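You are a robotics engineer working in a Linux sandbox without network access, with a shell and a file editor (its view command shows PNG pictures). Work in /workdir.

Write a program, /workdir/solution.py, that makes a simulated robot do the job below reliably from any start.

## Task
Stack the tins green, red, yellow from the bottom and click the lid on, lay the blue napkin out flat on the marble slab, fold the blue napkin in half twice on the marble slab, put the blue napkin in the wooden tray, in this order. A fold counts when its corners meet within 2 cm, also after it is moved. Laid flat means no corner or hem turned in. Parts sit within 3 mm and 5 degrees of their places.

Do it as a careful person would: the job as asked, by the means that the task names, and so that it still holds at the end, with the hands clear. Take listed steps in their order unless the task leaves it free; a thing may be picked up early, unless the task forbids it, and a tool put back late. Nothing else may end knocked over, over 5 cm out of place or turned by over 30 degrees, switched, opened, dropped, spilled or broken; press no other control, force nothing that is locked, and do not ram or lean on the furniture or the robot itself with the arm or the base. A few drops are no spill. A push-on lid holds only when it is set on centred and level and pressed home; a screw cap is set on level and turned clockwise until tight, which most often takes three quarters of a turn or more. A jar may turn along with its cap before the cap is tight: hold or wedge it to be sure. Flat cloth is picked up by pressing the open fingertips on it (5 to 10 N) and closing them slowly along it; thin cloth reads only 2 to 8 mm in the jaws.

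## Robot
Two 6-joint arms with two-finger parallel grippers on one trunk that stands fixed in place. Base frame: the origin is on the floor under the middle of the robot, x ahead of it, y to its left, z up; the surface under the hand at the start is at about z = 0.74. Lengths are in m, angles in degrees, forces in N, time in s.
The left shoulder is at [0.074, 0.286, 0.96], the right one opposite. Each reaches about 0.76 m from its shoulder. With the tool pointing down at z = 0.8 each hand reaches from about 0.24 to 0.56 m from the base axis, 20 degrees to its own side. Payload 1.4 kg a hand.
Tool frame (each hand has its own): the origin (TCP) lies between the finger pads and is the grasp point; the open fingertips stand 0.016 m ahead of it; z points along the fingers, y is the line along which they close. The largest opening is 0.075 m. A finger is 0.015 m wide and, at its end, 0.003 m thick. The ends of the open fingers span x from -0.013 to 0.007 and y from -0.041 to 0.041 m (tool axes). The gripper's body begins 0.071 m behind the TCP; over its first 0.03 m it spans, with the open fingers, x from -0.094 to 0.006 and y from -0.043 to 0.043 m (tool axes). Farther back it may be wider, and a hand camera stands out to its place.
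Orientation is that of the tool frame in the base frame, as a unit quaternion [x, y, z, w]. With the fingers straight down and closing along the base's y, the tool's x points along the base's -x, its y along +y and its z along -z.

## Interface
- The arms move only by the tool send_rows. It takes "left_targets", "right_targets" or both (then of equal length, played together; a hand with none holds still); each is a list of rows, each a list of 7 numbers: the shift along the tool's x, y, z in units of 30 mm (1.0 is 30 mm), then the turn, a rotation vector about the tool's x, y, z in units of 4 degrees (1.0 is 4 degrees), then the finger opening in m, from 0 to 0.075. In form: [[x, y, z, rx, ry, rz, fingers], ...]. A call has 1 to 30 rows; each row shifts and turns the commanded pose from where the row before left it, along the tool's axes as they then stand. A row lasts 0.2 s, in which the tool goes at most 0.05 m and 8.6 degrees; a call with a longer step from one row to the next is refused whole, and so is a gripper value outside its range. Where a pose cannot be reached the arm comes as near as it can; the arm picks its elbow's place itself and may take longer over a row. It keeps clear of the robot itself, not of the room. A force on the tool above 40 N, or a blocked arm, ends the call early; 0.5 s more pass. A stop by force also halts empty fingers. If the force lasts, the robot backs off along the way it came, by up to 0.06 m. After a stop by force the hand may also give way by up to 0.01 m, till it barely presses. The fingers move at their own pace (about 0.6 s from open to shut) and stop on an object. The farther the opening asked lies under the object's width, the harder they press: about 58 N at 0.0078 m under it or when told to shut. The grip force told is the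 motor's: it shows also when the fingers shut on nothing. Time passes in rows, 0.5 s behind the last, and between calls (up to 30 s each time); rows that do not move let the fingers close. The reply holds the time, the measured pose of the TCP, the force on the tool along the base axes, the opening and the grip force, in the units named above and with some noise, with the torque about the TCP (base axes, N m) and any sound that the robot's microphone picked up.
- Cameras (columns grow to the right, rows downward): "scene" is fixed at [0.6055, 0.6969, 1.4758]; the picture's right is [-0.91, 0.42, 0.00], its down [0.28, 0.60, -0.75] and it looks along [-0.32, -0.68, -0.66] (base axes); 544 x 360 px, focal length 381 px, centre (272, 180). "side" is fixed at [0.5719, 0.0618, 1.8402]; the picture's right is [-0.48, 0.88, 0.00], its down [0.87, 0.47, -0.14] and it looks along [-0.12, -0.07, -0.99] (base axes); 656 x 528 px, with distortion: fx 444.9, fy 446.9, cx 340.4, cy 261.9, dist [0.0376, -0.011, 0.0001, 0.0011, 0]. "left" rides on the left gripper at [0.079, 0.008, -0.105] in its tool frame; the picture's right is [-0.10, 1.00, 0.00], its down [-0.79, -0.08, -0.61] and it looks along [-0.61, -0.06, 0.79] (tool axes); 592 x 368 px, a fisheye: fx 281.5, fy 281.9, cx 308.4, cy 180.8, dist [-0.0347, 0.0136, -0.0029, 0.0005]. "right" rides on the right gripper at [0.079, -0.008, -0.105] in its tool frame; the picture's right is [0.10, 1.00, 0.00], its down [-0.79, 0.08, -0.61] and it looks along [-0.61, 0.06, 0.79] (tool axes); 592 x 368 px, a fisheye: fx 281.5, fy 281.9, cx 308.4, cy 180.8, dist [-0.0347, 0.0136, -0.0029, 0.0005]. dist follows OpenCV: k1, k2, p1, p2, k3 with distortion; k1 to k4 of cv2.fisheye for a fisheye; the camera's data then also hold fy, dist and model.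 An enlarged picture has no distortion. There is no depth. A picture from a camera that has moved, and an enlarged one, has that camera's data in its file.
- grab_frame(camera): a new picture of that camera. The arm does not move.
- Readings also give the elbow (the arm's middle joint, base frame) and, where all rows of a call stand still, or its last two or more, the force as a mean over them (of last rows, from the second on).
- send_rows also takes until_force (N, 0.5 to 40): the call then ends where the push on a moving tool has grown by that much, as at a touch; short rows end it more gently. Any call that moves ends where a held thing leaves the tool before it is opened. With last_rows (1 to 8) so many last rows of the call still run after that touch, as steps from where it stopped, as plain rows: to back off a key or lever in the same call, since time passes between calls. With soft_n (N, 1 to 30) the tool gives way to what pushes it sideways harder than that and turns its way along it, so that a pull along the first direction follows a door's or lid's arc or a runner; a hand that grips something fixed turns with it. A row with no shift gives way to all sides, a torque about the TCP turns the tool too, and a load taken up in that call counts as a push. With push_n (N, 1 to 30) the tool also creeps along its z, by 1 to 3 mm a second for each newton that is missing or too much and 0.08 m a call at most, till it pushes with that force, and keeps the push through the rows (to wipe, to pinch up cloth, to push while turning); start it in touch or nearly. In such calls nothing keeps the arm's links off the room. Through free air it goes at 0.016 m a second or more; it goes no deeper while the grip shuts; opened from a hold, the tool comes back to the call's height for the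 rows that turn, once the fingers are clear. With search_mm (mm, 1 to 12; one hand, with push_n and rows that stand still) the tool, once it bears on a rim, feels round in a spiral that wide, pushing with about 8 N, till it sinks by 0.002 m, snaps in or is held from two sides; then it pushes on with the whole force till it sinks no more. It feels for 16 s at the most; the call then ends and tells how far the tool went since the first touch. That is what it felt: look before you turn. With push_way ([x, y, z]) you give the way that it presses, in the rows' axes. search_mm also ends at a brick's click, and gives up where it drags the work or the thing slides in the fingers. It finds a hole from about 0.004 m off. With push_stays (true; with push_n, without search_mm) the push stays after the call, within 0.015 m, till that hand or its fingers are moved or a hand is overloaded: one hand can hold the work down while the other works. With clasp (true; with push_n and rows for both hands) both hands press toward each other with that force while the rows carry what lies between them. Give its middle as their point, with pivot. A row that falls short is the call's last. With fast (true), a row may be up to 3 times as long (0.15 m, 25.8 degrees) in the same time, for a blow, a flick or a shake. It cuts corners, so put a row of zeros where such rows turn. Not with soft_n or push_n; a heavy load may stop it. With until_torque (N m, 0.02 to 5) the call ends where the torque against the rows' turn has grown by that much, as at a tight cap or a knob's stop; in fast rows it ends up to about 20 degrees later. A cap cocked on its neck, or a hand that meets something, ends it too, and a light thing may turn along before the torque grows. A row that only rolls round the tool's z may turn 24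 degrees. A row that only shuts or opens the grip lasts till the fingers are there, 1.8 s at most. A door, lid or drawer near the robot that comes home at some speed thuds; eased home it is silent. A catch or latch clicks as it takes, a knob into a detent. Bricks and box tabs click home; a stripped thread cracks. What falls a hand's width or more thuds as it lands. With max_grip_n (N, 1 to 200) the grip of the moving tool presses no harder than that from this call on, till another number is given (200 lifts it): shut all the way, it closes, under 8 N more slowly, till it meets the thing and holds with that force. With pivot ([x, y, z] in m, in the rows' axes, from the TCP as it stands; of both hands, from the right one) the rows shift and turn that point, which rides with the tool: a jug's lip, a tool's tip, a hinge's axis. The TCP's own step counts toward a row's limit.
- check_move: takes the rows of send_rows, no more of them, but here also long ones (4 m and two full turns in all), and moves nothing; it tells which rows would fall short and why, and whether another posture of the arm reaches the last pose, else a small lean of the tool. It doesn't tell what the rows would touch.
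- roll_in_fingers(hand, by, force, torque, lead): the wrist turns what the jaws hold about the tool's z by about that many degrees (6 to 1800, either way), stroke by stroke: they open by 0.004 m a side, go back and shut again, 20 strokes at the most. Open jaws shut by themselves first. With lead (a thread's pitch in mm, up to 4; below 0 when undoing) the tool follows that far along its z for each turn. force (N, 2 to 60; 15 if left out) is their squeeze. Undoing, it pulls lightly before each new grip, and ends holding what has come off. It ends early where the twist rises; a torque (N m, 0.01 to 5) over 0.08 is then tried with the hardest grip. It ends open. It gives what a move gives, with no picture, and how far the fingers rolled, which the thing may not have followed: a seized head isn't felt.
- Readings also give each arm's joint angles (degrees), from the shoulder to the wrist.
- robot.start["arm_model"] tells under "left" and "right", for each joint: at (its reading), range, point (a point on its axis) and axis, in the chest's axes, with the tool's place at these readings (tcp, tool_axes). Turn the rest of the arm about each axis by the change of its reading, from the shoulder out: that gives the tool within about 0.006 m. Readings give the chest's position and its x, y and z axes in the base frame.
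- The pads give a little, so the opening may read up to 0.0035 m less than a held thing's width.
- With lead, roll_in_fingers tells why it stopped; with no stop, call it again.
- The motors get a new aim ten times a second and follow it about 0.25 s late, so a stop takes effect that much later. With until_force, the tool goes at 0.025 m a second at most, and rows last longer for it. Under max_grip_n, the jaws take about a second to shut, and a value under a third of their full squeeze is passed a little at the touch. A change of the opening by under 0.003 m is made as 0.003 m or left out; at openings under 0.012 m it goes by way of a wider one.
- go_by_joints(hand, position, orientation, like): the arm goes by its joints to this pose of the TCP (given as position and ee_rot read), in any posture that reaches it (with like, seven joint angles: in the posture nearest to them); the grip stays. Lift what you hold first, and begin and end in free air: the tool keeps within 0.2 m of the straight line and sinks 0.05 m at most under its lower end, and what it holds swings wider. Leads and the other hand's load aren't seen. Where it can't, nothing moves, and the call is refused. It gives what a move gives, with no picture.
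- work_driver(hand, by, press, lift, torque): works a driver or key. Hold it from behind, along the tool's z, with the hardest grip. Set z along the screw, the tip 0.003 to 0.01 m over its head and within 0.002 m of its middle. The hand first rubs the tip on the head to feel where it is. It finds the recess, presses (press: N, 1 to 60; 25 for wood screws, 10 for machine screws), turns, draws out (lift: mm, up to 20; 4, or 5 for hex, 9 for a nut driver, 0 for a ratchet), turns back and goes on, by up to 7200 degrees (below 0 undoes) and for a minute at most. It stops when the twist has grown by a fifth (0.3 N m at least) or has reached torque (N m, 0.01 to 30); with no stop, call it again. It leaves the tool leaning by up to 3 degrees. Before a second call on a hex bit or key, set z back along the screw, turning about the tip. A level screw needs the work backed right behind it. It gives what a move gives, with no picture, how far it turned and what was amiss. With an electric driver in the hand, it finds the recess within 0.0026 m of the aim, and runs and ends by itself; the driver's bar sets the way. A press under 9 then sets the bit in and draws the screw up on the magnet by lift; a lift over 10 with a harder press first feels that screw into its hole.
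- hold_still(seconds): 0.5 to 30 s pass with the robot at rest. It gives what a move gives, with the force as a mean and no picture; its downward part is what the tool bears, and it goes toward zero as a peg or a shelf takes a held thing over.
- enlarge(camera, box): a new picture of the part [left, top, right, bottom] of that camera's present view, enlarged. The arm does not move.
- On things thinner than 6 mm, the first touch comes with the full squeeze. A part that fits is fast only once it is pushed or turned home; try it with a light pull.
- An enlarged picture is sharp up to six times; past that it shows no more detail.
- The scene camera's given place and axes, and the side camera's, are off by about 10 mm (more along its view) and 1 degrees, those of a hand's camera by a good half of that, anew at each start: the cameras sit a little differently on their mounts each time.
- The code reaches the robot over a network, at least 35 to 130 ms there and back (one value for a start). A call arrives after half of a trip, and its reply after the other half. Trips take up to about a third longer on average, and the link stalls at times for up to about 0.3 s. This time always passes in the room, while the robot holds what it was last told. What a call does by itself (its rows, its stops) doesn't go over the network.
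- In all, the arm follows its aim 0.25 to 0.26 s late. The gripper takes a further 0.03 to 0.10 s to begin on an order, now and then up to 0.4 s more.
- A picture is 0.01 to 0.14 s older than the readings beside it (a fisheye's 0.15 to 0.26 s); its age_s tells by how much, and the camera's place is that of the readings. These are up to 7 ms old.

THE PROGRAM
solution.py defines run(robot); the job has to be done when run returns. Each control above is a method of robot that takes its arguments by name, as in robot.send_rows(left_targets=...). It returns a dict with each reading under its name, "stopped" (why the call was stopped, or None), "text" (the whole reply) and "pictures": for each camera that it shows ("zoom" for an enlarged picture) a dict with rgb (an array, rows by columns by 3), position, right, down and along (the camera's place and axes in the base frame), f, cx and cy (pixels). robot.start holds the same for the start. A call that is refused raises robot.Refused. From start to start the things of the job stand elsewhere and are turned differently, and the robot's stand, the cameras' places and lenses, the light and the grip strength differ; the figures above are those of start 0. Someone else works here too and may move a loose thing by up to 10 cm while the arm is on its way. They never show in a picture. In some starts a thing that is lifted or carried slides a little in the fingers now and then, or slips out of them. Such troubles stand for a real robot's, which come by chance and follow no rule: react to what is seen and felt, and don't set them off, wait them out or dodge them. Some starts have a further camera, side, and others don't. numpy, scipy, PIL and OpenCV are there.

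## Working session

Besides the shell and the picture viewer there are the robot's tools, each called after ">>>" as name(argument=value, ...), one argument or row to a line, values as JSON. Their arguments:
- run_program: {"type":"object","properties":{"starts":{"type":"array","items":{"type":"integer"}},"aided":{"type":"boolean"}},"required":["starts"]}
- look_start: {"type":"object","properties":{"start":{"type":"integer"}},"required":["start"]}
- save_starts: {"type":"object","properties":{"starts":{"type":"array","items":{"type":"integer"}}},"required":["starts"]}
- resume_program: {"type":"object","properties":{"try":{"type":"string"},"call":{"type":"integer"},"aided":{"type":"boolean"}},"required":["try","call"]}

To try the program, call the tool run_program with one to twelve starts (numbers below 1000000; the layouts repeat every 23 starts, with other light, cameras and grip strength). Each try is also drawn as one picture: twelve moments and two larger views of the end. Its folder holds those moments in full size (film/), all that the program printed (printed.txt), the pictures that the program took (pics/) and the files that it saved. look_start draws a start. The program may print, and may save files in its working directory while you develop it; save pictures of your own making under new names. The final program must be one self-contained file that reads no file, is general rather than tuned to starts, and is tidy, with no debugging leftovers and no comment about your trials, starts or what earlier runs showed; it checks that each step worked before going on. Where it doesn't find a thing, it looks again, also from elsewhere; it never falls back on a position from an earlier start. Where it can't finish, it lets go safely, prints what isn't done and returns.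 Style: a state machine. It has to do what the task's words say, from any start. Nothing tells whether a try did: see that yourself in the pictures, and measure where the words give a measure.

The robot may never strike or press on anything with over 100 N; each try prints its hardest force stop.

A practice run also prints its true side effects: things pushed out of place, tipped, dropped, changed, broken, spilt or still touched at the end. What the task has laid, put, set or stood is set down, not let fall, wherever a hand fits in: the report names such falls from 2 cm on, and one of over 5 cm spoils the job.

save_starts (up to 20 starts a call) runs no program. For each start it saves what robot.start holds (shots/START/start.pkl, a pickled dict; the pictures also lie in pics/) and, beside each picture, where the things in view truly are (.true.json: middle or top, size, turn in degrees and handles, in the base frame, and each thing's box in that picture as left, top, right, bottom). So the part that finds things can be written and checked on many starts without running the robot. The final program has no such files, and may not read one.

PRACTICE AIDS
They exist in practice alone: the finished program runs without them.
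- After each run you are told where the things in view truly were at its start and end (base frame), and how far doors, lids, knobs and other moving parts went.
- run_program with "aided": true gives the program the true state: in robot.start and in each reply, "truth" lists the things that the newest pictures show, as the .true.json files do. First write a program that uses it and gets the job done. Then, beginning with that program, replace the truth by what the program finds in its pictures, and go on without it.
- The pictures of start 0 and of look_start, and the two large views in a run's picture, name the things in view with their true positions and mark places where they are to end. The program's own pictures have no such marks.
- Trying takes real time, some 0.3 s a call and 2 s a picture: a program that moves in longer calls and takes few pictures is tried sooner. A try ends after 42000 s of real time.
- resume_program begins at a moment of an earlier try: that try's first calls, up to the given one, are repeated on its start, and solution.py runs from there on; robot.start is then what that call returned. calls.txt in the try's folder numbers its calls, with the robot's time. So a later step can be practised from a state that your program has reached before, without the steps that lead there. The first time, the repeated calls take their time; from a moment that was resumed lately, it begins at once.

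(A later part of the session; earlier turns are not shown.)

```bash
cd /workdir && cat src/c_rig.py && head -60 src/a_geometry.py && cat dev/x.sh dev/l.sh dev/clothhooks.py dev/jobhooks.py
```

```text
# ---------------------------------------------------------------- the arms

# Balls that wrap the hand: x, y, z from the shut fingertips, the share of the opening that adds to y, and the radius.
HAND_BALLS = np.array([[x, side * y, z, side / 2, radius]
                       for x, y, z, radius in [(-0.003, 0.001, -0.012, 0.012), (-0.014, 0.003, -0.042, 0.021),
                                               (-0.015, 0.008, -0.078, 0.025), (-0.07, 0.008, -0.078, 0.025)]
                       for side in (-1, 1)] + [[0.083, 0, -0.128, 0, 0.025], [-0.044, 0, -0.11, 0, 0.05]])
ARM_RADII = np.r_[HAND_BALLS[:, 4], 0.045, 0.045, 0.05, 0.045, 0.045, 0.055, 0.045, 0.045, 0.055]
NO_ARM = np.zeros((len(ARM_RADII), 3))
OPEN_FINGERTIPS = np.array([[0.0064, -0.039, -0.001], [0.0064, 0.039, -0.001]])
FINGER_SHAPE = np.array([[0.009, -0.002, 0.002], [0.009, 0.006, 0.002], [-0.008, -0.002, 0.002],
                         [-0.06, -0.002, -0.085], [0.004, -0.002, -0.085], [0.004, 0.03, -0.085]])
PALM_SHAPE = np.array(list(itertools.product((-0.094, 0.008), (-0.046, 0.046), (-0.08, -0.117))))


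def arms_apart(balls, others):
    squares = np.sum(balls ** 2, -1)[..., None] + np.sum(others ** 2, -1)[..., None, :] - 2 * balls @ np.swapaxes(others, -1, -2)
    return (np.sqrt(np.abs(squares)) - ARM_RADII[:, None] - ARM_RADII).min((-1, -2))


class Arm:
    """One arm: its readings, what it was last told, and how its true pose differs from the read one."""

    # Spreads of the calibrated errors: joint zeros, sag per N m, the camera's mount and the arm's.
    SPREAD = np.r_[np.radians([0.6, 0.6, 0.6, 3, 2.5, 3]), np.radians([0.01, 0.04, 0.04, 0.3, 0.3, 0.3]),
                   [0.008] * 3, np.radians([0.5] * 3), [0.004] * 3, np.radians([0.3, 1.0, 0.1])]
    SAG = np.radians([0, 0.14, 0, 0.35, 0.7, 0])
    PLAY = np.radians(0.12)

    def __init__(self, name, start):
        self.name = name
        chest = pose(np.array(start["chest axes"]).T, start["chest position"])
        self.chain = Chain(start["arm_model"][name], chest)
        self.lens = View(start["pictures"][name])
        self.mount = inverse(self.chain.tool) @ self.lens.frame
        self.errors = np.zeros(len(self.SPREAD))
        self.play = np.zeros(6)
        self.balance = np.ones(3, np.float32)
        self.read(start)
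        self.aim = self.angles
        self.jaw = self.opening

    def read(self, reply):
        axes = Rotation.from_quat(reply[self.name + "_ee_rot"]).as_matrix()
        self.angles = self.chain.solve(pose(axes, reply[self.name + "_position"] + TIP_AHEAD * axes[:, 2]))[0]
        self.opening = float(np.clip(reply[self.name + "_opening"], 0, JAW_OPEN))
        self.posture = {key: [float(value) for value in reply[f"{self.name}_{reading}"]]
                        for key, reading in (("position", "position"), ("orientation", "ee_rot"), ("like", "joint angles"))}
        self.force = np.array(reply.get(self.name + "_mean force", reply[self.name + "_wrist_force"]))

    def _bend(self, angles, errors):
        """True minus read joint angles."""
        hand = self.chain.forward(angles) @ np.array([-0.04, 0, -0.12, 1])
        return errors[:6] + (self.SAG + errors[6:12]) * self.chain.torques(angles, hand[..., :3], -10 * UP)

    def _stand(self, errors):
        """How the whole arm is displaced; the readings are about right in the home posture."""
        home = self.chain.forward(self.chain.home + self._bend(self.chain.home, errors))
        return shifted(small_pose(errors[18:]), self.chain.tool[:3, 3]) @ pose(np.eye(3), -home[:3, 3])

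    def true_pose(self, angles, errors=None, play=None):
        errors = self.errors if errors is None else errors
        bent = angles + self._bend(angles, errors) + (self.play if play is None else play)
        return self._stand(errors) @ self.chain.forward(bent)

    def camera_in_hand(self, errors=None):
        errors = self.errors if errors is None else errors
        return self.mount @ small_pose(errors[12:18])

    def solve(self, target):
        """The joint readings at which the hand truly has a pose, and the degrees of room there."""
        angles, room = self.chain.solve(inverse(self._stand(self.errors)) @ target)
        angles = angles - self._bend(angles, self.errors) - self.play
        return angles, np.minimum(self.chain.solve(self.chain.forward(angles))[1], room + 2)

    @property
    def pose(self):
        return self.true_pose(self.angles)

    @property
    def tip(self):
        return self.pose[:3, 3]

    def shifted_aims(self, shifts):
        return self.solve(shifted(self.true_pose(self.aim), shifts))[0]

    def pushing(self, targets, force):
        """The aims with which the soft joints exert a force at the fingertips in these poses."""
        angles = self.solve(targets)[0]
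        return angles + self.chain.torques(angles, targets[..., :3, 3], force) / JOINT_STIFFNESS

    def rows(self, track, openings):
        """The rows for send_rows that lead through a list of joint aims."""
        poses = self.chain.forward(track) @ pose(np.eye(3), -TIP_AHEAD * UP)
        steps = inverse(poses[:-1]) @ poses[1:]
        return np.c_[steps[:, :3, 3] / 0.03, np.degrees(rotvec_of(steps[:, :3, :3])) / 4, np.broadcast_to(openings, len(steps))]

    def outward(self, point):
        return bearing(point - self.chain.foot)

    def distance(self, point):
        return norm(level(point - self.chain.foot))

    def balls(self, angles, opening=None):
        """The middles of balls with ARM_RADII that wrap the arm, from the fingertips to the shoulder."""
        points, axes = self.chain.joints(angles)
        shoulder, elbow, knuckle, wrist = np.moveaxis(points[..., 1:5, :], -2, 0)
        motor = wrist - 0.06 * self.chain.signs[4] * axes[..., 4, :]
        limbs = np.stack([motor, wrist, *np.linspace(knuckle, elbow, 4), *np.linspace(elbow, shoulder, 4)[1:]], -2)
        hand = HAND_BALLS[:, :3] + HAND_BALLS[:, 3:4] * [0, self.opening if opening is None else opening, 0]
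        return np.concatenate([apply(self.true_pose(angles), hand), limbs], -2)


class Rig:
    """Both arms with their cameras, and what they have to keep clear of."""

    def __init__(self, robot):
        self.robot = robot
        self.arms = self.left, self.right = [Arm(name, robot.start) for name in HANDS]
        self.slab, self.tray = None, None
        self.posts = {"mast": (2 * UP, 0.04)}
        self.sounds = ""
        self.random = np.random.default_rng(0)

    def other(self, arm):
        return self.right if arm is self.left else self.left

    def nearer(self, point):
        return min(self.arms, key=lambda arm: arm.distance(point))

    @property
    def table(self):
        return TABLE_HEIGHT if self.slab is None else self.slab.centre[2] - SLAB_THICKNESS

    def on_surface(self, points):
        heights = SLAB_THICKNESS * (self.slab.beyond(level(points)) < 0)
        if self.tray is not None:
            beyond = self.tray.beyond(level(points))
            heights = np.select([beyond < -TRAY_WALL, beyond < 0], [TRAY_FLOOR, TRAY_HEIGHT], heights)
        return at_height(points, self.table + heights)

    # ------------------------------------------------------------ keeping clear

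    def clearance(self, arm, angles, opening=JAW_OPEN, ignore=(), other_balls=None):
        """The least distance of the arm from the table, the robot and the upright things in posts."""
        balls, other = arm.balls(angles, opening), self.other(arm)
        others = other.balls(other.angles) if other_balls is None else other_balls
        hand, both_radii = slice(len(HAND_BALLS)), ARM_RADII[:, None] + ARM_RADII
        past_trunk = np.where(LEFT, np.abs(balls), balls) - np.abs(arm.chain.foot) - [0.11, 0.12, -0.05]
        gaps = [(balls[..., 4:, 2] - ARM_RADII[4:]).min(-1) - self.table - TRAY_HEIGHT + 0.004,
                arms_apart(balls, others),
                (norm(balls[..., hand, None, :] - balls[..., None, -3:, :]) - both_radii[hand, -3:]).min((-1, -2)) - 0.015,
                (norm(np.maximum(past_trunk, 0)) - ARM_RADII)[..., :-3].min(-1)]
        for name, (top, radius) in self.posts.items():
            if name not in ignore:
                beside, above = norm(level(balls - top)) - radius, balls[..., 2] - top[2]
                gaps.append((np.hypot(np.maximum(beside, 0), np.maximum(above, 0)) - ARM_RADII).min(-1))
        return np.min(gaps, axis=0)

    def strain(self, arm, targets, opening, ignore=(), other_balls=None):
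        """A cost for poses: small in easy reach, infinite out of reach or too close to something."""
        angles, room = arm.solve(targets)
        clear = self.clearance(arm, angles, opening, ignore, other_balls)
        cost = np.maximum(12 - room, 0) / 12 + np.maximum(0.025 - clear, 0) / 0.025
        return np.where((room > 2) & (clear > 0.004), cost, np.inf)

    @staticmethod
    def cheapest_route(arm, options, costs, start):
        """Picks one pose from each row of options so that costs and joint travel are least; returns poses and cost."""
        totals, previous, choices = np.zeros(1), arm.solve(start)[0][None], []
        for angles, cost in zip(arm.solve(options)[0], costs):
            ways = totals + 10 * cdist(angles, previous, "sqeuclidean")
            totals, previous = ways.min(1) + cost, angles
            choices.append(ways.argmin(1))
        picks = [totals.argmin()]
        for choice in choices[:0:-1]:
            picks.insert(0, choice[picks[0]])
        return options[np.arange(len(options)), picks], totals.min()

    # ------------------------------------------------------------ moving

    def note(self, reply):
        for arm in self.arms:
            arm.read(reply)
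        self.sounds += " ".join(line for line in reply["text"].splitlines() if line.startswith("heard"))

    def wait(self, seconds=0.5):
        self.note(self.robot.hold_still(seconds=seconds))

    def send(self, tracks, jaws=None):
        """Plays one list of joint aims per arm, a row each; a step that is too long for a row is halved."""
        tracks = {arm: np.array([arm.aim, *track]) for arm, track in tracks.items()}
        rows = {arm: arm.rows(track, (jaws or {}).get(arm, arm.jaw)) for arm, track in tracks.items()}
        too_long = np.any([(norm(steps[:, :3]) > 1.63) | (norm(steps[:, 3:6]) > 2.1) for steps in rows.values()], axis=0)
        if too_long.any():
            long = np.flatnonzero(too_long)
            return self.send({arm: np.insert(track[1:], long, (track[long] + track[long + 1]) / 2, 0) for arm, track in tracks.items()},
                             {arm: np.repeat(steps[:, 6], 1 + too_long) for arm, steps in rows.items()})
        for first in range(0, len(too_long), 30):
            reply = self.robot.send_rows(**{arm.name + "_targets": rows[arm][first:first + 30].tolist() for arm in rows})
            self.note(reply)
            for arm, track in tracks.items():
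                arm.aim, arm.jaw = track[:first + 31][-1], rows[arm][:first + 30][-1, 6]
            if reply["stopped"] or "out of reach" in reply["text"]:
                for arm in tracks:
                    self.relax(arm)
            if reply["stopped"]:
                raise Setback(reply["stopped"])

    def relax(self, arm):
        """Aims an arm at where it is, so that the aim from which rows count is known again."""
        arm.aim = arm.angles
        with contextlib.suppress(self.robot.Refused):
            self.note(self.robot.go_by_joints(hand=arm.name, **arm.posture))

    def swing(self, goals, pace=0.045):
        """Moves arms straight in joint space."""
        count = 1
        while True:
            tracks = {arm: np.linspace(arm.aim, goal, count + 1) for arm, goal in goals.items()}
            steps = [gap(arm.chain.forward(track[:-1]), arm.chain.forward(track[1:])) for arm, track in tracks.items()]
            excess = max(max(way.max() / pace, angle.max() / 8) for way, angle in steps)
            if excess <= 1:
                return self.send({arm: track[1:] for arm, track in tracks.items()})
            count = int(np.ceil(count * excess))

    def follow(self, routes, pace=0.03):
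        """Moves hands together along straight lines through lists of poses; pace is in metres a row."""
        routes = {arm: np.array([arm.true_pose(arm.aim), *route]) for arm, route in routes.items()}
        needs = [np.maximum(way / pace, angle / 7) for way, angle in (gap(r[:-1], r[1:]) for r in routes.values())]
        counts = np.maximum(np.ceil(np.max(needs, axis=0)), 1).astype(int)
        tracks = {}
        for arm, route in routes.items():
            poses = np.concatenate([blend(a, b, np.arange(1, n + 1) / n) for a, b, n in zip(route, route[1:], counts)])
            angles, room = arm.solve(poses)
            if room.min() < -12:
                raise Setback(f"the {arm.name} arm cannot follow its way")
            tracks[arm] = np.clip(angles, *arm.chain.limits.T)
        self.send(tracks)

    def go(self, arm, target, pace=0.03):
        self.follow({arm: [target]}, pace)

    def travel(self, arm, target, opening=JAW_OPEN):
        """Takes an empty hand to a pose, by a detour if something is in the way."""
        self.relax(arm)
        goal, widest = arm.solve(target)[0], max(opening, arm.opening)
        arm.jaw = opening
        need = min(0.025, self.clearance(arm, np.array([arm.angles, goal]), widest).min() - 0.003)
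        if self.clearance(arm, np.linspace(arm.angles, goal, 25), widest).min() < need:
            middle = (arm.angles + goal) / 2
            vias = middle + self.random.normal(size=(200, 6)) * np.linspace(0.1, 0.6, 200)[:, None]
            vias, room = arm.chain.solve(arm.chain.forward(vias))
            vias = vias[room > 3]
            ways = np.concatenate([np.linspace(arm.angles, vias, 14), np.linspace(vias, goal, 14)])
            clear = self.clearance(arm, ways, widest).min(0)
            if clear.max() < min(need, 0.003):
                raise Setback(f"no free way for the {arm.name} arm")
            self.swing({arm: vias[np.argmax(np.minimum(clear, need) - 0.002 * norm(vias - middle))]})
        self.swing({arm: goal})

    def settle(self, targets, within=0.001, tries=8):
        """Nudges the aims until the joints' friction and sag no longer keep the hands off their poses."""
        for _ in range(tries):
            aims = {}
            for arm, target in targets.items():
                way, angle = gap(arm.pose, target)
                if way > within or angle > 1.0:
                    aims[arm] = arm.aim + np.clip(arm.solve(target)[0] - arm.angles, -0.03, 0.03)
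            if not aims:
                break
            self.swing(aims)

    def press(self, forces, rows=2, air=0.0):
        """Goes through a gap of air, then shifts the aims so that the soft joints add these forces at the fingertips."""
        tracks = {}
        for arm, force in forces.items():
            touch = arm.shifted_aims(air * unit(force))
< truncated lines 281-338 >
...lf, arm, points):
        """An enlarged picture from a hand's camera that takes in the points, with the robot masked out."""
        self.wait()
        lens = arm.lens
        lens.frame = arm.pose @ arm.camera_in_hand()
        pixels = np.clip(lens.project(points), [60, 0], lens.size - [60, 0])
        low = np.minimum(pixels.min(0), lens.size - 100)
        box = np.r_[low, np.maximum(pixels.max(0), low + [100, 40])]
        view = View(self.robot.enlarge(camera=arm.name, box=[int(v) for v in box])["pictures"]["zoom"], arm.balance)
        view.frame = lens.frame
        view.cover(apply(arm.pose, PALM_SHAPE))
        for side in (-1, 1):
            view.cover(apply(arm.pose, (FINGER_SHAPE + [0, arm.opening / 2, 0]) * [1, side, 1]))
        other = self.other(arm)
        for middle, radius in zip(other.balls(other.angles), ARM_RADII):
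            view.cover(middle + ring(0, radius) @ turn_onto(UP, middle - view.eye).T)
        return view

    def register(self, arm, view, spread, doubts):
        """Corrects a view's pose, and the arm's play with it, by the slab's edges; returns those edges."""
        def camera(play):
            return arm.true_pose(arm.angles, play=play) @ arm.camera_in_hand()

        for doubt in doubts:
            edges = slab_edges(view, self.slab, doubt)
            arm.play = least_squares(lambda play: np.r_[edge_misfit(camera(play), edges, self.slab), play / spread],
                                     np.zeros(6), loss="soft_l1", x_scale=0.01).x
            view.frame = camera(arm.play)
        return edges

    def look(self, arm, points):
        arm.play = np.zeros(6)
        view = self.snapshot(arm, points)
        self.register(arm, view, Arm.PLAY, [0.02])
        return view

    # ------------------------------------------------------------ calibrating

    def locate_slab(self):
        """Finds the slab roughly, from the hands' present places or else from others."""
        for swing in (None, 0.0, -0.6, 0.6):
            if swing is not None:
                self.swing({arm: arm.solve(hand_pose(at_height(arm.chain.foot + 0.27 * heading(swing), 1.0), swing, 0.25))[0]
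                            for arm in self.arms})
            cameras = HANDS + ("scene",)
            views = [View(self.robot.grab_frame(camera=name)["pictures"][name]) for name in cameras]
            score, slab = max((find_slab(view) for view in views), key=lambda found: found[0])
            if score > 0.45:
                self.slab = slab
                return
        raise Setback("the marble slab is not in sight")

    def measure_fingertips(self, arm):
        """Holds the open fingers in front of the slab and returns the rays to their tips."""
        poses, angles = self.lookouts(arm, self.slab.centre, (0.12, 0.2))
        eyes = (poses @ arm.camera_in_hand())[:, None, :3, 3]
        rays = unit(apply(poses, OPEN_FINGERTIPS) - eyes)
        behind = eyes + rays * (self.slab.centre[2] - eyes[..., 2:]) / np.minimum(rays[..., 2:], -0.01)
        order = np.argsort(self.slab.beyond(behind).max(1) + 0.02 * np.abs(angles - arm.angles).max(1))
        for choice in order[:40:10]:
            self.travel(arm, poses[choice])
            tips = apply(arm.pose, OPEN_FINGERTIPS)
            view = self.snapshot(arm, apply(arm.pose, ring(0, 0.058)))
            rays = find_fingertips(view, view.project(tips))
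            if rays is not None:
                return rays
        raise Setback(f"the {arm.name} fingertips cannot be made out")

    def sight_slab(self, arm, count=10):
        """Views the slab from postures that differ much; returns joint angles, view and edge rays for each."""
        outline = self.slab.outline(8)
        poses, angles = self.lookouts(arm, self.slab.centre, (0.12, 0.35))
        seen = self.sight(arm, poses, outline).mean(1)
        good = seen >= min(0.6, np.percentile(seen, 90))
        poses, angles, chosen = poses[good], angles[good], [seen[good].argmax()]
        weights = np.array([2, 2, 1.5, 2, 2, 0.7])
        while len(chosen) < count:
            chosen.append(norm((angles[:, None] - angles[chosen]) * weights).min(1).argmax())
        sightings = []
        while chosen:
            nearest = min(chosen, key=lambda i: np.abs(angles[i] - arm.angles).max())
            chosen.remove(nearest)
            self.travel(arm, poses[nearest])
            view = self.snapshot(arm, Square(self.slab.centre, self.slab.yaw, SLAB_SIDE + 0.08).outline(4))
            edges = self.register(arm, view, 0.06, [0.13, 0.05, 0.012])
            arm.play = np.zeros(6)
            if len(set(edges[:, 0])) >= 3:
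                sightings.append((arm.angles, view, edges))
        if len(sightings) < 6:
            raise Setback(f"the {arm.name} camera saw too little of the slab")
        return list(zip(*sightings))

    def calibrate(self):
        """Fits both arms' errors and the slab's place to views of the slab and of the fingertips."""
        angles, views, edges, tips = {}, {}, {}, {}
        for arm in self.arms:
            self.rest(self.other(arm))
            angles[arm], views[arm], edges[arm] = self.sight_slab(arm)
            tips[arm] = self.measure_fingertips(arm)
        spread = np.r_[0.05, 0.05, 0.003, 0.1, Arm.SPREAD, Arm.SPREAD]

        def unpack(values):
            values = values * spread
            slab = Square(self.slab.centre + values[:3], self.slab.yaw + values[3], SLAB_SIDE)
            return slab, dict(zip(self.arms, values[4:].reshape(2, -1)))

        def cameras(arm, errors):
            return arm.true_pose(np.array(angles[arm]), errors[arm]) @ arm.camera_in_hand(errors[arm])

        def misfit(values):
            slab, errors = unpack(values)
            parts = [values]
            for arm in self.arms:
                rays = unit(apply(inverse(arm.camera_in_hand(errors[arm])), OPEN_FINGERTIPS))
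                parts.append((rays - tips[arm]).ravel() / 0.002)
                parts += [edge_misfit(camera, seen, slab) / 2 for camera, seen in zip(cameras(arm, errors), edges[arm])]
            return np.concatenate(parts)

        values = np.zeros(len(spread))
        for doubt in (0.015, 0.006, 0.004):
            values = least_squares(misfit, values, loss="soft_l1", max_nfev=25, ftol=1e-4).x
            slab, errors = unpack(values)
            for arm in self.arms:
                for view, camera in zip(views[arm], cameras(arm, errors)):
                    view.frame = camera
                edges[arm] = [slab_edges(view, slab, doubt) for view in views[arm]]
        if np.median(np.abs(misfit(values))) > 0.7 or min(sum(map(len, edges[arm])) for arm in self.arms) < 500:
            raise Setback("the views of the slab do not agree")
        self.slab = slab
        for arm in self.arms:
            arm.errors = errors[arm]
            arm.balance = arm.balance * white_balance(views[arm], slab)
"""Stacks and closes a tiffin, then spreads a napkin, folds it twice and puts it in the tray.

Everything is measured with the hand cameras. The marble slab serves as the target against
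which the arms are calibrated, and as the reference in every later picture.
"""
import collections
import contextlib
import functools
import itertools
from dataclasses import dataclass

import cv2
import numpy as np
from scipy import ndimage
from scipy.optimize import least_squares
from scipy.spatial.distance import cdist
from scipy.spatial.transform import Rotation

HANDS = ("left", "right")
AHEAD, LEFT, UP = np.eye(3)
FINGERS_DOWN = np.diag([-1.0, 1.0, -1.0])

TABLE_HEIGHT = 0.74
SLAB_SIDE, SLAB_THICKNESS = 0.37, 0.01
MARBLE_TINT = np.array([1.06, 1.0, 0.87])

# A tin is placed by the middle line of its bead, the lid by its outer edge.
RIM_RADIUS, RIM_HEIGHT, BEAD_RADIUS = 0.0428, 0.0445, 0.00175
LID_RADIUS, LID_HEIGHT, KNOB_HEIGHT = 0.045, 0.0065, 0.0215
TIN_PITCH, LID_PITCH = 0.04, 0.002
SCAN_STEP = 0.00025

NAPKIN_SIDE, FOLD_TOLERANCE = 0.31, 0.013
CHECK_PITCH, STRIPE_WIDTH = NAPKIN_SIDE / 10, 0.008
TRAY_SIDE, TRAY_WALL, TRAY_FLOOR, TRAY_HEIGHT = 0.215, 0.005, 0.005, 0.022

JAW_OPEN = 0.075
TIP_AHEAD = 0.016
JOINT_STIFFNESS = np.array([75.0, 75.0, 75.0, 10.0, 10.0, 10.0])


class Setback(Exception):
    """A step did not work out; the job may look again and retry."""


# ---------------------------------------------------------------- geometry

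def norm(v):
    return np.linalg.norm(v, axis=-1)


def unit(v):
    v = np.asarray(v, float)
    return v / np.maximum(norm(v), 1e-12)[..., None]


def turn(rotvec):
    rotvec = np.array(rotvec, float)
    return Rotation.from_rotvec(rotvec.reshape(-1, 3)).as_matrix().reshape(rotvec.shape + (3,))

#!/bin/bash
cd /workdir; dev/mkexp.sh src/*.py dev/hooks.py dev/jobhooks.py dev/clothhooks.py "$@"
#!/bin/bash
grep -h -v -E "NAP|SHAPE|FROM|^[0-9:]*$" /workdir/runs/$1*/log.txt | cut -c1-${3:-190} | head -${2:-24}
def quick(robot,run,n,base=0):
    job=restore(robot,run,n); SPY.n=base
    job.__dict__.setdefault('layings',1); job.__dict__.setdefault('draws',0); job.__dict__.setdefault('pulls',0); job.__dict__.setdefault('remedies',0); job.napkin.__dict__.pop('lane',None); job.rig.__dict__.setdefault('tray',getattr(job.napkin,'tray',None)); job.folds=job.folds or 0; job.napkin.__dict__.setdefault('spine',heading(2.6)); job.napkin.hands.misses=0; JOB[0]=job
    for a in job.rig.arms: a.read(robot.start); a.aim=a.angles; a.jaw=a.opening if a.opening>0.008 else 0.0; job.rig.relax(a)
    return job
def nap(tag=''):
    t=tru('blue napkin'); c=np.array(t['own_corners']); log('NAP',tag,(c*1e3).round().astype(int).tolist(),'open',t['lies_open'],'top',t['top_z'],'jaws',[round(SPY.last[h+'_opening']*1e3,1) for h in HANDS if h+'_opening' in SPY.last]); return c
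def desc(p): return f"yaw {np.degrees(bearing(-(turn_onto(p[:3, 2], -UP) @ p[:3, 0]))):.0f} z {p[:3,2].round(2)}"
def close_up(rig,arm,r=0.06): rig.snapshot(arm,ring(arm.tip,r))
def script(f,*ck):
    global run
    def run(robot):
        job=quick(robot,*ck)
        try: f(job,job.rig,ClothHands(job.rig))
        except Exception: log(traceback.format_exc())
        log('END')
LASTN={}
def _ci(c,r,plan,views): LASTN['views']=list(views)
_wrap(Cloth,'__init__',_ci)
def _dump():
    os.makedirs('n',exist_ok=True); pickle.dump(LASTN['d'],open(f"n/{LASTN['d']['n']:04d}.pkl",'wb'))
def _obs(n,r,centre,*a):
    c=n.cloth; im=np.zeros(c.plan.points.shape,np.uint8)
    for v in LASTN['views'][::-1]:
        s=v.shows(c.plan.points); im[s]=v.sample(c.plan.points).clip(0,255)[s]
    t=SPY.truth.get('blue napkin'); sl=n.rig.slab; tc=None
    if t: tc=sl.centre+(np.array(t['own_corners'])-SPY.truth['marble slab']['top'])@yawed(sl.yaw).T
    who=[f.name for f in traceback.extract_stack() if f.name not in('g','_obs')][-1]
    LASTN['d']=dict(n=SPY.n,who=who,im=cv2.imencode('.png',im)[1],centre=c.plan.points.mean((0,1)),c=c.centre,outline=c.outline,hem=c.near_hem(),true=tc,open=t and t['lies_open'],bites=[],slab=sl.__dict__); _dump()
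    log('  seen',who,len(LASTN['views']),'share',round(c.share,2),'hem',norm(np.diff(c.near_hem(),axis=0)).round(3),'open',t and t['lies_open'])
_wrap(Napkin,'observe',_obs)
_pinch=ClothHands.pinch
def _pn(h,bites,*a):
    if 'd' in LASTN: LASTN['d']['bites']+=[(b.edge,b.inward) for b in bites.values()]; _dump()
    try: _pinch(h,bites,*a)
    finally: log('  drawn',[(a.name,round(a.opening*1e3,1),mm(a.tip-b.middle),desc(a.pose)) for a,b in bites.items()])
ClothHands.pinch=_pn
_gather=ClothHands.gather
def _gn(h,bites,*a):
    try: _gather(h,bites,*a)
    finally: log('  drawn',[(a.name,round(a.opening*1e3,1),mm(a.tip-b.middle),desc(a.pose)) for a,b in bites.items()])
ClothHands.gather=_gn
FILM=False
_follow=Rig.follow
def _fo(rig,routes,pace=0.03):
    r=np.array(list(routes.values())[0])
    if FILM and traceback.extract_stack()[-2].name=='carry' and r[:,2,3].max()>1.0:
        j=r[:,2,3].argmax()+1; _follow(rig,{a:q[:j] for a,q in routes.items()},pace)
        fixed('scene',np.mean([a.tip for a in routes],0)-0.16*UP,0.21,'hang'); routes={a:q[j:] for a,q in routes.items()}
    _follow(rig,routes,pace)
Rig.follow=_fo
Cloth.__getstate__=lambda c:{**c.__dict__,'views':[]}
Plan.__getstate__=lambda p:{**p.__dict__,'points':p.points.astype(np.float32)}
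def _shape(j,r,*a):
    c=j.napkin.cloth
    try:
        co=c.corners; sides=np.roll(co,-1,0)-co; m=lambda x:(np.array(x)*1e3).round().astype(int).tolist()
        s=['sides',m(norm(sides)),'cg',m(c.gaps(co)),'eg',m(c.gaps((co+np.linspace(0.1,.9,12)[:,None,None]*sides).reshape(-1,3)).max())]
        if 'blue napkin' in SPY.truth: tc=np.array(tru('blue napkin')['own_corners']); s+=['true',m(norm(np.roll(tc,-1,0)-tc)),m(norm(tc[:2]-tc[2:])),tru('blue napkin')['lies_open']]
        log('  SHAPE',j.state,'->',r,*s)
        if j.folds and 'blue napkin' in SPY.truth: nap()
    except Exception as e: log('  SHAPE',e)
_wrap(Job,'next_for_napkin',_shape)
def _sw(s,r,views,guess,legs):
    e=''
    if 'blue napkin' in SPY.truth: c=truec(JOB[0].rig); d=c-r[0]; e=mm(d[norm(d)<0.06])
    log('  swatch','shift',mm(r[0]-guess)[:2],'fit',round(r[1],2),'true-found',e)
_wrap(Swatch,'find',_sw)
JOB=[None]
_step=Job.step
def _st(j): JOB[0]=j; _step(j)
Job.step=_st
LIMIT=2400
def _lim(j,r):
    if time.time()-SPY.t0>LIMIT and not j.folds: raise TimeoutError('dev limit')
_wrap(Job,'step',_lim)
def rel(a,b):
    try: return ((np.array(tru(a)['centre'])-tru(b)['centre'])*1e3).round(1),tru(a)['tilt']
    except Exception: return ''
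def _cg(t,v): h=t.held; log('  grip',t.load,(t.grip[:3,3]*1e3).round(1),'tilt',np.degrees(h[:2,2]).round(1),'open',t.carrier.opening)
_wrap(Tiffin,'check_grip',_cg)
_wrap(Tiffin,'plan',lambda t,r,n:log('PLAN',n,r[0].name,r[2]))
_wrap(Tiffin,'aim_at_stack',lambda t,r:log('  aimed',rel(t.load,t.stack[-1]),((t.held[:3,3]-t.places[t.stack[-1]])*1e3).round(1)))
_wrap(Tiffin,'refind',lambda t,r,a,n:log('  refind',n,r[:3,3],np.degrees(r[:2,2]).round(1)))
Job.report=lambda j,e:log('SETBACK',j.state,repr(e),[f.name for f in traceback.extract_tb(e.__traceback__) if f.name!='g'][1:])
def checkpoint(job):
    r=job.rig.robot; job.rig.robot=None; os.makedirs('ck',exist_ok=True)
    class P(pickle.Pickler):
        def persistent_id(s,o): return o.__name__ if isinstance(o,type) and globals().get(o.__name__) is o and o.__module__==Job.__module__ else None
    with open(f'ck/{SPY.n:04d}.pkl','wb') as f: P(f).dump((job,SPY.truth))
    job.rig.robot=r
def restore(robot,run,n):
    global SPY
    class U(pickle.Unpickler):
        def persistent_load(s,name): return globals()[name]
    job,truth=U(open(f'/workdir/runs/{run}/ck/{n:04d}.pkl','rb')).load()
    SPY=job.rig.robot=Spy(robot,n); SPY.truth={**truth,**SPY.truth}
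    return job
_wrap(Job,'step',lambda j,r:(log('STATE ->',j.state),checkpoint(j)))
RESUME=None
def main(job): job.run()
def run(robot):
    global SPY
    if RESUME: job=restore(robot,*RESUME)
    else: SPY=Spy(robot); job=Job(SPY)
    try: main(job)
    except Exception: log(traceback.format_exc())
    log('END')
```

```bash
cd /workdir/dev && cat f2.py t_low2.py ed.py tm.py && python3 tm.py 221 | head -30
```

```text
from lib import *
import re
# usage: f2.py RUN lo hi  : per fold_twice: before, in hand, lower view, after
rows=[]
for d in sorted(glob.glob(f'/workdir/runs/{sys.argv[1]}*')):
    L=open(d+'/log.txt').read().splitlines(); ns=sorted(int(os.path.basename(f)[:4]) for f in glob.glob(d+'/v/*.pkl')); cur=None
    for l in L:
        m=re.match(r'\[(\d+) ',l)
        if not m: continue
        n=int(m.group(1))
        if 'NOTE in hand' in l: cur=[max(k for k in ns if k<n)-1,min(k for k in ns if k>n)]
        if 'NOTE lower' in l and cur: cur.append(n)
        if 'RESULT fold_twice' in l and cur: rows.append((d,cur+[n])); cur=None
lo,hi=int(sys.argv[2]),int(sys.argv[3]); ims=[]
for d,ks in rows[lo:hi]:
    for j,k in enumerate(ks):
        while not os.path.exists(f'{d}/v/{k:04d}.pkl'): k-=1
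        x=lv(f'{d}/v/{k:04d}.pkl'); v=x['v']; sl=x['slab']; T=x['truth']
        tc=sl.centre+(np.array(T['blue napkin']['own_corners'])-T['marble slab']['top'])@yawed(sl.yaw).T
        im=u8(v.rgb)
        for i,p in enumerate(v.project(tc)): cv2.circle(im,tuple(np.clip(p,-99,9999).astype(int).tolist()),4,[(255,0,0),(0,255,0),(255,255,0),(255,0,255)][i],-1)
        cv2.putText(im,f'{d[-2:]}@{k}',(5,30),0,1,(0,255,255),2); ims.append(im)
print(len(rows)); save('v',montage(ims,4,400,400))
from lib import *
import re
mm=lambda x:(np.array(x)*1e3).round().astype(int).tolist()
for dd in sum([sorted(glob.glob(f'/workdir/runs/{a}*')) for a in sys.argv[1:]],[]):
  for k in re.findall(r'\[(\d+) [^\]]*\] NOTE lower',open(dd+'/log.txt').read()):
    d=lv(f'{dd}/v/{int(k):04d}.pkl'); v=d['v']; sl=d['slab']; T=d['truth']
    tc=sl.centre+(np.array(T['blue napkin']['own_corners'])-T['marble slab']['top'])@yawed(sl.yaw).T
    goal=np.r_[max(0.46,sl.centre[0]),sl.centre[1]-0.125,sl.centre[2]]; o=np.argsort(tc[:,2])
    low=tc[o[:2]]; cloth=Cloth(Plan(goal+[0.06,0.08,0],0.14,0.001),[v])
    front = cloth.outline[:, 0] > cloth.outline[:, 0].max() - 0.04
    corner = max(cloth.outline[front], key=lambda point: point @ (AHEAD + LEFT))
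    start, end = fit_line(cloth.outline[front & (cloth.inward[:, 0] < -0.8)], corner- 0.12 * LEFT, corner )
    legs = unit([np.cross(UP, end - start), end - start]); back, lw = legs @ (cloth.outline - start).T
    e=start+(lw[back<0.035].max()-0.148)*legs[1]
    f=min(f for f in glob.glob(dd+'/n/*.pkl') if int(f[-8:-4])>int(k)); N=pickle.load(open(f,'rb')); ol=N['outline']; fin=N['true']
    y0=fin[o[:2],1].mean(); cx=[ol[np.abs(ol[:,1]-y0-dy)<0.01,0].min() for dy in(0.025,0.12)]
    h=d['hand']; y=h[:3,1]*np.sign(h[0,1])
    print(dd[-2:],k,'slab',mm(sl.centre[:2]),'err',mm(low.mean(0)-e)[:2],'low',mm(low.mean(0)-goal)[:2],'moved',mm((fin[o[:2]]-low).mean(0))[:2],'crease',mm(cx-goal[0]),'top',mm(tc[o[2:]].mean(0)-goal),'L',mm(h[:3,3]-goal),'ang',round(90-np.degrees(np.arctan2(y[2],y[0]))))
def ed(f,*pairs):
    f=f if f[0]=='/' else '/workdir/'+f; s=open(f).read()
    for a,b in zip(pairs[::2],pairs[1::2]):
        assert s.count(a)==1,(s.count(a),a)
        s=s.replace(a,b)
    open(f,'w').write(s)

def cut(f,a,b,new=''):
    f='/workdir/'+f; s=open(f).read(); i=s.index(a); j=s.index(b,i) if b else len(s); open(f,'w').write(s[:i]+new+s[j:])
import sys,glob,re,collections
T=collections.defaultdict(list); N=collections.defaultdict(collections.Counter)
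for d in sorted(glob.glob(f'/workdir/runs/{sys.argv[1]}*')):
    st='calibrate'; t0=0
    for l in open(d+'/log.txt'):
        m=re.match(r'\[(\d+) (\d+)s (\d+)r\] STATE -> (.*)',l)
        if m: T[st].append(int(m[3])-t0); N[st][m[4]]+=1; t0=int(m[3]); st=m[4]
for k,v in sorted(T.items(),key=lambda kv:-sum(kv[1])): print(f'{k:15s} n={len(v):3d} mean={sum(v)//len(v):4d} total={sum(v):6d}',dict(N[k].most_common(5)))
draw_out        n= 87 mean= 187 total= 16323 {'stretch': 75, 'find_napkin': 12}
stretch         n= 72 mean= 164 total= 11828 {'lay_flat': 36, 'draw_out': 33, 'find_napkin': 2, 'scrape': 1}
lay_flat        n= 47 mean= 153 total=  7200 {'scrape': 27, 'lay_flat': 5, 'draw_out': 4, 'smooth': 4, 'slide_to_board': 3}
scrape          n= 63 mean=  94 total=  5941 {'sweep': 29, 'slide_to_board': 12, 'smooth': 9, 'fold_once': 7, 'draw_out': 3}
fold_once       n= 23 mean= 222 total=  5112 {'slide_out': 18, 'draw_out': 3, 'find_napkin': 2}
fold_twice      n= 19 mean= 206 total=  3930 {'draw_out': 12, 'line_up': 6, 'find_napkin': 1}
move_part       n= 59 mean=  51 total=  3033 {'move_part': 42, 'find_napkin': 12, 'find_parts': 5}
slide_out       n= 43 mean=  63 total=  2710 {'slide_out': 24, 'fold_twice': 19}
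smooth          n= 36 mean=  58 total=  2120 {'smooth': 14, 'fold_once': 10, 'slide_to_mat': 4, 'find_napkin': 4, 'scrape': 2}
sweep           n= 39 mean=  47 total=  1850 {'scrape': 32, 'smooth': 5, 'slide_to_board': 1, 'slide_to_mat': 1}
calibrate       n= 12 mean= 106 total=  1283 {'find_parts': 12}
slide_to_board  n= 15 mean=  45 total=   675 {'sweep': 7, 'smooth': 2, 'lay_flat': 2, 'scrape': 2, 'draw_out': 1}
put_away        n=  5 mean= 107 total=   539 {'finish': 4, 'fetch': 1}
line_up         n=  6 mean=  85 total=   512 {'put_away': 5, 'find_napkin': 1}
slide_to_mat    n=  9 mean=  49 total=   443 {'fold_once': 6, 'sweep': 2, 'scrape': 1}
find_napkin     n= 40 mean=  10 total=   411 {'draw_out': 32, 'slide_to_mat': 2, 'smooth': 2, 'lay_flat': 1, 'fetch': 1}
fetch           n=  2 mean= 170 total=   340 {'find_napkin': 2}
finish          n=  4 mean=  80 total=   323 {'find_napkin': 3, 'done': 1}
find_parts      n= 17 mean=  17 total=   290 {'move_part': 17}
```

```bash
cd /workdir && sed -n 275,342p src/c_rig.py; cat dev/hooks.py
```

```text
    def press(self, forces, rows=2, air=0.0):
        """Goes through a gap of air, then shifts the aims so that the soft joints add these forces at the fingertips."""
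        tracks = {}
        for arm, force in forces.items():
            touch = arm.shifted_aims(air * unit(force))
            tracks[arm] = np.linspace(touch, touch + arm.chain.torques(arm.angles, arm.tip, force) / JOINT_STIFFNESS, rows + 1)
        self.send(tracks)

    def set_jaws(self, openings):
        self.send({arm: [arm.aim] for arm in openings}, openings)

    def rest_pose(self, arm):
        side = np.sign(arm.chain.foot[1])
        return hand_pose(at_height(arm.chain.foot + 0.27 * heading(0.7 * side), 1.03), 0.7 * side, 0.4)

    def rest(self, arm):
        if gap(arm.pose, self.rest_pose(arm))[0] > 0.03:
            self.travel(arm, self.rest_pose(arm))

    # ------------------------------------------------------------ looking

    def sight(self, arm, poses, points):
        """Which points the camera would see, past its open fingers and the other arm, from hand poses."""
        cameras = poses @ arm.camera_in_hand()
        local = apply(inverse(cameras), points)
        across, down = np.moveaxis(local[..., :2] / np.maximum(local[..., 2:], 1e-3), -1, 0)
        past_fingers = (down < -0.16 + 0.7 * np.clip(np.abs(across) - 0.35, 0, 0.6)) | ((np.abs(across) < 0.18) & (down < 0.2))
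        other = self.other(arm)
        eyes = cameras[..., None, :3, 3]
        balls = other.balls(other.angles) - eyes
        rays = unit(points - eyes)
        along = np.maximum(rays @ np.swapaxes(balls, -1, -2), 0)
        past_arm = (norm(balls)[..., None, :] ** 2 - along ** 2 > ARM_RADII ** 2)[..., 2:].all(-1)
        return past_fingers & past_arm & (np.abs(across) < 1.0) & (down > -1.05)

    def lookouts(self, arm, middle, heights, count=6000):
        """Reachable, clear hand poses around a point, and their joint angles."""
        random = self.random.uniform
        swing = arm.outward(middle) + random(-0.7, 0.7, count)
        tips = at_height(arm.chain.foot + random(0.15, 0.62, (count, 1)) * heading(swing), self.table + random(*heights, count))
        poses = hand_pose(tips, swing + random(-1.8, 1.8, count), random(0, 0.9, count), swing + random(-1.2, 1.2, count))
        poses = poses[(arm.chain.solve(poses)[1] > 7) & (tips[:, 0] > 0.24) & (np.abs(swing) < 1.2)]
        angles = arm.solve(poses)[0]
        clear = self.clearance(arm, angles) > 0.03
        return poses[clear], angles[clear]

    def go_look(self, arm, points, steepness=1.0, away_from=None):
        """Takes an open hand to where its camera sees the points at about that sine of slope, and returns the view."""
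        poses, angles = self.lookouts(arm, points.mean(0), (0.14, 0.45))
        eyes = (poses @ arm.camera_in_hand())[:, :3, 3]
        score = (4 * self.sight(arm, poses, points).mean(1) - 2 * np.abs(unit(eyes[:, None] - points)[..., 2] - steepness).mean(1)
                 - 0.05 * np.abs(angles - arm.angles).max(1))
        if away_from is not None:
            score += 3 * np.minimum(norm(eyes - away_from), 0.2)
        best = np.argsort(-score)[:30]
        direct = self.clearance(arm, np.linspace(arm.angles, angles[best], 12)[2:]).min(0) > 0.025
        for choice in best[np.argsort(-score[best] - 0.3 * direct)][::10]:
            with contextlib.suppress(Setback):
                self.travel(arm, poses[choice])
                return self.look(arm, points)
        raise Setback(f"the {arm.name} arm cannot get to where it would see")

    def snapshot(self, arm, points):
        """An enlarged picture from a hand's camera that takes in the points, with the robot masked out."""
        self.wait()
        lens = arm.lens
        lens.frame = arm.pose @ arm.camera_in_hand()


# ================================================================ DEV HOOKS
import pickle, time, os, traceback, copy
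np.set_printoptions(precision=4, suppress=True, linewidth=180)
_lf = open('log.txt', 'a') if '/runs/' in os.getcwd() else None
class Spy:
    def __init__(s, robot, n=0):
        s._r=robot; s.n=n; s.start=robot.start; s.Refused=robot.Refused; s.truth={}; s.t=robot.start.get('time',0); s.see(robot.start); s.t0=time.time(); print(time.strftime('%H:%M:%S'),file=_lf)
    def see(s,r):
        for t in r.get('truth') or []: s.truth[t['name']]=t
        s.t=r.get('time',s.t); s.last=r
    def __getattr__(s, name):
        f=getattr(s._r,name)
        def call(**k):
            s.n+=1
            try: r=f(**k)
            except s.Refused as e: log('  REFUSED',name,e); raise
            s.see(r)
            extra=[l for l in r['text'].splitlines() if not l.startswith(('time','left_','right_','chest','taken','stops so far')) and 'f, cx' not in l and 'joints allow' not in l]
            if extra or r['stopped']: log('  REPLY',name,r['stopped'],extra,r.get('left_joint angles'),r.get('right_joint angles'))
            return r
        return call
SPY=None; SHOTS=[]
def log(*a): print(f'[{SPY.n} {SPY.t:.0f}s {time.time()-SPY.t0:.0f}r]' if SPY else '',*a,file=_lf,flush=True)
def keep(view,tag='',**k):
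    v=copy.copy(view); v.rgb=view.rgb.clip(0,255).astype(np.uint8)
    os.makedirs('v',exist_ok=True); pickle.dump(dict(view=v.__dict__,tag=tag,n=SPY.n,truth=copy.deepcopy(SPY.truth),**k),open(f'v/{SPY.n:04d}.pkl','wb'))
def _wrap(cls,name,after):
    f=getattr(cls,name)
    def g(self,*a,**k):
        r=f(self,*a,**k); after(self,r,*a,**k); return r
    setattr(cls,name,g)
_keep=lambda rig,v,arm,*a,**k: keep(v,arm.name,hand=arm.pose,opening=arm.opening,slab=rig.slab.__dict__)
_wrap(Rig,'snapshot',_keep); _wrap(Rig,'look',_keep)
_FIX={}
def fixed(cam,c,r,tag=''):
    if cam not in _FIX: _FIX[cam]=View(SPY.grab_frame(camera=cam)['pictures'][cam])
    v=_FIX[cam]; px=v.project(np.array(c)+r*np.r_[np.eye(3),-np.eye(3)])
    box=np.clip(np.r_[px.min(0),px.max(0)],0,np.r_[v.size,v.size]).round().astype(int).tolist()
    try: keep(View(SPY.enlarge(camera=cam,box=box)['pictures']['zoom']),cam+' '+str(tag))
    except SPY.Refused as e: log('refused',e)
def tru(n): return [t for k,t in SPY.truth.items() if n in k][0]
```

```bash
cd /workdir && for d in runs/221*; do echo "== $d"; awk '/RESULT fold_(once|twice)|RESULT put_away/{f=1} f&&/STATE -> draw_out/{g=1} g&&/drawn|seen|SETBACK/{print} g&&/seen stretch/{g=0;f=0; print "--"}' $d/log.txt | cut -c1-130 | head -12; done 2>/dev/null | sed -e 's/z \[.*//' | head -110
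```

```text
== runs/221_start65
[559 807s 1719r]   drawn [('right', 1.6, [-1, -2, 7], 'yaw 116 
[567 832s 1845r]   seen draw_out 1 share 0.29 hem [0.117] open 0.36
[574 842s 1892r]   drawn [('left', 1.6, [14, -15, 3], 'yaw -134 
[588 876s 1971r]   seen stretch 2 share 0.68 hem [0.318] open 0.64
--
[918 1422s 3373r]   drawn [('right', 2.1, [0, 1, 8], 'yaw -36 
[930 1449s 3529r]   seen draw_out 2 share 0.27 hem [0.] open 0.37
[939 1465s 3637r]   drawn [('left', 1.8, [14, -14, 2], 'yaw -131 
[957 1506s 3754r]   seen stretch 3 share 0.56 hem [0.298] open 0.53
--
[1213 1912s 4866r]   drawn [('right', 1.6, [-3, -4, 9], 'yaw -10 
[1225 1939s 5036r]   seen draw_out 2 share 0.43 hem [0.] open 0.51
== runs/221_start66
[887 1282s 2503r]   drawn [('right', 3.0, [-1, -1, 10], 'yaw 86 
[903 1311s 2664r]   seen draw_out 3 share 0.26 hem [0.] open 0.26
[912 1325s 2749r]   drawn [('left', 5.6, [14, -2, -8], 'yaw -81 
[926 1357s 2863r]   seen stretch 2 share 0.3 hem [0.168] open 0.29
--
== runs/221_start69
[808 1083s 2105r] SETBACK draw_out Setback('the napkin cannot be reached there') ['draw_out', 'draw_out', 'take_corner', 'touch']
[816 1093s 2113r]   seen search 2 share 0.28 hem [0.168] open 0.26
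[823 1104s 2155r]   drawn [('left', 6.2, [27, 1, 5], 'yaw -90 
[846 1146s 2262r]   seen search 3 share 0.25 hem [0.228] open 0.23
[853 1159s 2302r]   drawn [('right', 1.7, [25, -1, 2], 'yaw 93 
[865 1185s 2423r]   seen draw_out 2 share 0.35 hem [0.176] open 0.35
[874 1199s 2485r]   drawn [('left', 2.0, [20, -5, 2], 'yaw -95 
[884 1222s 2564r]   seen stretch 1 share 0.45 hem [0.109] open 0.46
--
[1282 1828s 4286r]   drawn [('right', 1.6, [1, -2, 9], 'yaw 77 
[1293 1852s 4415r]   seen draw_out 2 share 0.23 hem [0.] open 0.21
[1300 1864s 4482r]   drawn [('left', 3.0, [14, -12, -5], 'yaw -70 
== runs/221_start71
[860 1166s 2554r]   drawn [('right', 12.4, [-3, -4, 6], 'yaw 1 
[860 1166s 2554r] SETBACK draw_out Setback('stopped in row 1 (right hand): the held thing left the tool; the commanded pose is now
[866 1181s 2604r]   seen search 1 share 0.21 hem [0.114] open 0.2
[874 1194s 2657r]   drawn [('right', 3.8, [-3, -1, 10], 'yaw -3 
[885 1218s 2860r]   seen draw_out 2 share 0.23 hem [0.181] open 0.22
[893 1231s 2955r]   drawn [('left', 1.8, [24, -1, 3], 'yaw -74 
[907 1262s 3081r]   seen stretch 2 share 0.28 hem [0.207] open 0.28
--
[1263 1828s 4964r]   drawn [('right', 1.7, [-1, -3, 9], 'yaw 98 
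[1274 1852s 5119r]   seen draw_out 2 share 0.25 hem [0.] open 0.3
[1281 1864s 5190r]   drawn [('left', 1.8, [-14, -18, -6], 'yaw -63 
[1295 1892s 5282r]   seen stretch 2 share 0.47 hem [0.28] open 0.41
== runs/221_start73
[600 878s 1932r]   drawn [('right', 2.1, [4, 5, 12], 'yaw 79 
[611 903s 2044r]   seen draw_out 2 share 0.25 hem [0.] open 0.29
[620 916s 2104r]   drawn [('left', 4.4, [-14, -13, 2], 'yaw -56 
[630 941s 2186r]   seen stretch 1 share 0.42 hem [0.239] open 0.4
--
[877 1348s 3401r]   drawn [('right', 2.6, [0, 5, 13], 'yaw 91 
[888 1371s 3600r]   seen draw_out 2 share 0.21 hem [0.169] open 0.21
[896 1382s 3709r]   drawn [('left', 2.6, [14, -13, 0], 'yaw 49 
[906 1408s 3867r]   seen stretch 1 share 0.26 hem [0.] open 0.22
--
== runs/221_start74
[613 801s 1658r]   drawn [('right', 3.1, [-2, 4, 11], 'yaw 79 
[620 822s 1786r] SETBACK draw_out Setback('the napkin is not in sight') ['draw_out', 'draw_out', 'observe', '__init__']
[638 854s 1821r]   seen search 2 share 0.16 hem [0.] open 0.16
[646 871s 1892r]   drawn [('right', 2.1, [-5, 0, 9], 'yaw 70 
[658 899s 1997r]   seen draw_out 2 share 0.22 hem [0.133] open 0.25
[668 912s 2062r]   drawn [('left', 1.8, [19, -9, 5], 'yaw -102 
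[682 941s 2139r]   seen stretch 2 share 0.65 hem [0.23] open 0.62
--
[966 1381s 3231r]   drawn [('right', 3.1, [-10, 4, 10], 'yaw 102 
[977 1406s 3407r]   seen draw_out 2 share 0.22 hem [0.] open 0.24
[986 1418s 3488r]   drawn [('left', 2.5, [9, -18, 5], 'yaw -122 
[996 1448s 3631r]   seen stretch 1 share 0.21 hem [0.] open 0.19
== runs/221_start76
== runs/221_start78
[1135 1598s 2876r]   drawn [('right', 1.8, [-3, -1, 10], 'yaw -20 
[1147 1628s 3021r]   seen draw_out 2 share 0.31 hem [0.] open 0.37
[1155 1640s 3083r]   drawn [('left', 1.8, [-22, -7, 5], 'yaw -79 
[1169 1671s 3186r]   seen stretch 2 share 0.46 hem [0.] open 0.42
--
[1478 2212s 4868r]   drawn [('right', 1.6, [-2, -2, 8], 'yaw 88 
[1490 2239s 5022r]   seen draw_out 2 share 0.43 hem [0.165] open 0.44
[1499 2251s 5092r]   drawn [('left', 2.2, [10, -19, 3], 'yaw -133 
[1513 2281s 5196r]   seen stretch 2 share 0.61 hem [0.315] open 0.57
--
== runs/221_start80
[525 720s 1465r]   drawn [('right', 3.0, [3, 6, 13], 'yaw 77 
[536 745s 1597r]   seen draw_out 2 share 0.27 hem [0.202] open 0.26
[545 758s 1660r]   drawn [('left', 3.0, [10, -16, 4], 'yaw -128 
[555 784s 1754r]   seen stretch 1 share 0.33 hem [0.207] open 0.31
--
[1366 2066s 5083r]   drawn [('right', 2.2, [0, 2, 4], 'yaw 82 
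[1373 2085s 5215r] SETBACK draw_out Setback('the napkin is not in sight') ['draw_out', 'draw_out', 'observe', '__init__']
[1391 2114s 5280r]   seen search 2 share 0.21 hem [0.196] open 0.21
[1399 2129s 5333r]   drawn [('right', 2.7, [25, 7, 4], 'yaw 99 
[1411 2156s 5496r]   seen draw_out 2 share 0.36 hem [0.138] open 0.38
== runs/221_start81
== runs/221_start86
[673 930s 1890r]   drawn [('right', 2.7, [-5, -1, 7], 'yaw 82 
[685 958s 2013r]   seen draw_out 2 share 0.34 hem [0.] open 0.31
[692 970s 2066r]   drawn [('left', 4.2, [-2, -20, 4], 'yaw -18 
[702 996s 2140r]   seen stretch 1 share 0.32 hem [0.] open 0.32
--
== runs/221_start87
[759 1150s 2945r]   drawn [('right', 1.5, [-4, -1, 6], 'yaw 90 
[767 1171s 3042r]   seen draw_out 1 share 0.31 hem [0.] open 0.32
[776 1183s 3116r]   drawn [('left', 1.9, [-8, -22, 6], 'yaw -35 
[786 1206s 3212r]   seen stretch 1 share 0.82 hem [0.236] open 0.73
--
[1126 1786s 4825r]   drawn [('right', 2.5, [1, -1, 8], 'yaw 92 
[1138 1813s 5011r]   seen draw_out 2 share 0.33 hem [0.23] open 0.33
[1147 1826s 5110r]   drawn [('left', 4.0, [-14, -9, 2], 'yaw -66 
[1157 1851s 5227r]   seen stretch 1 share 0.44 hem [0.297] open 0.37
--
```

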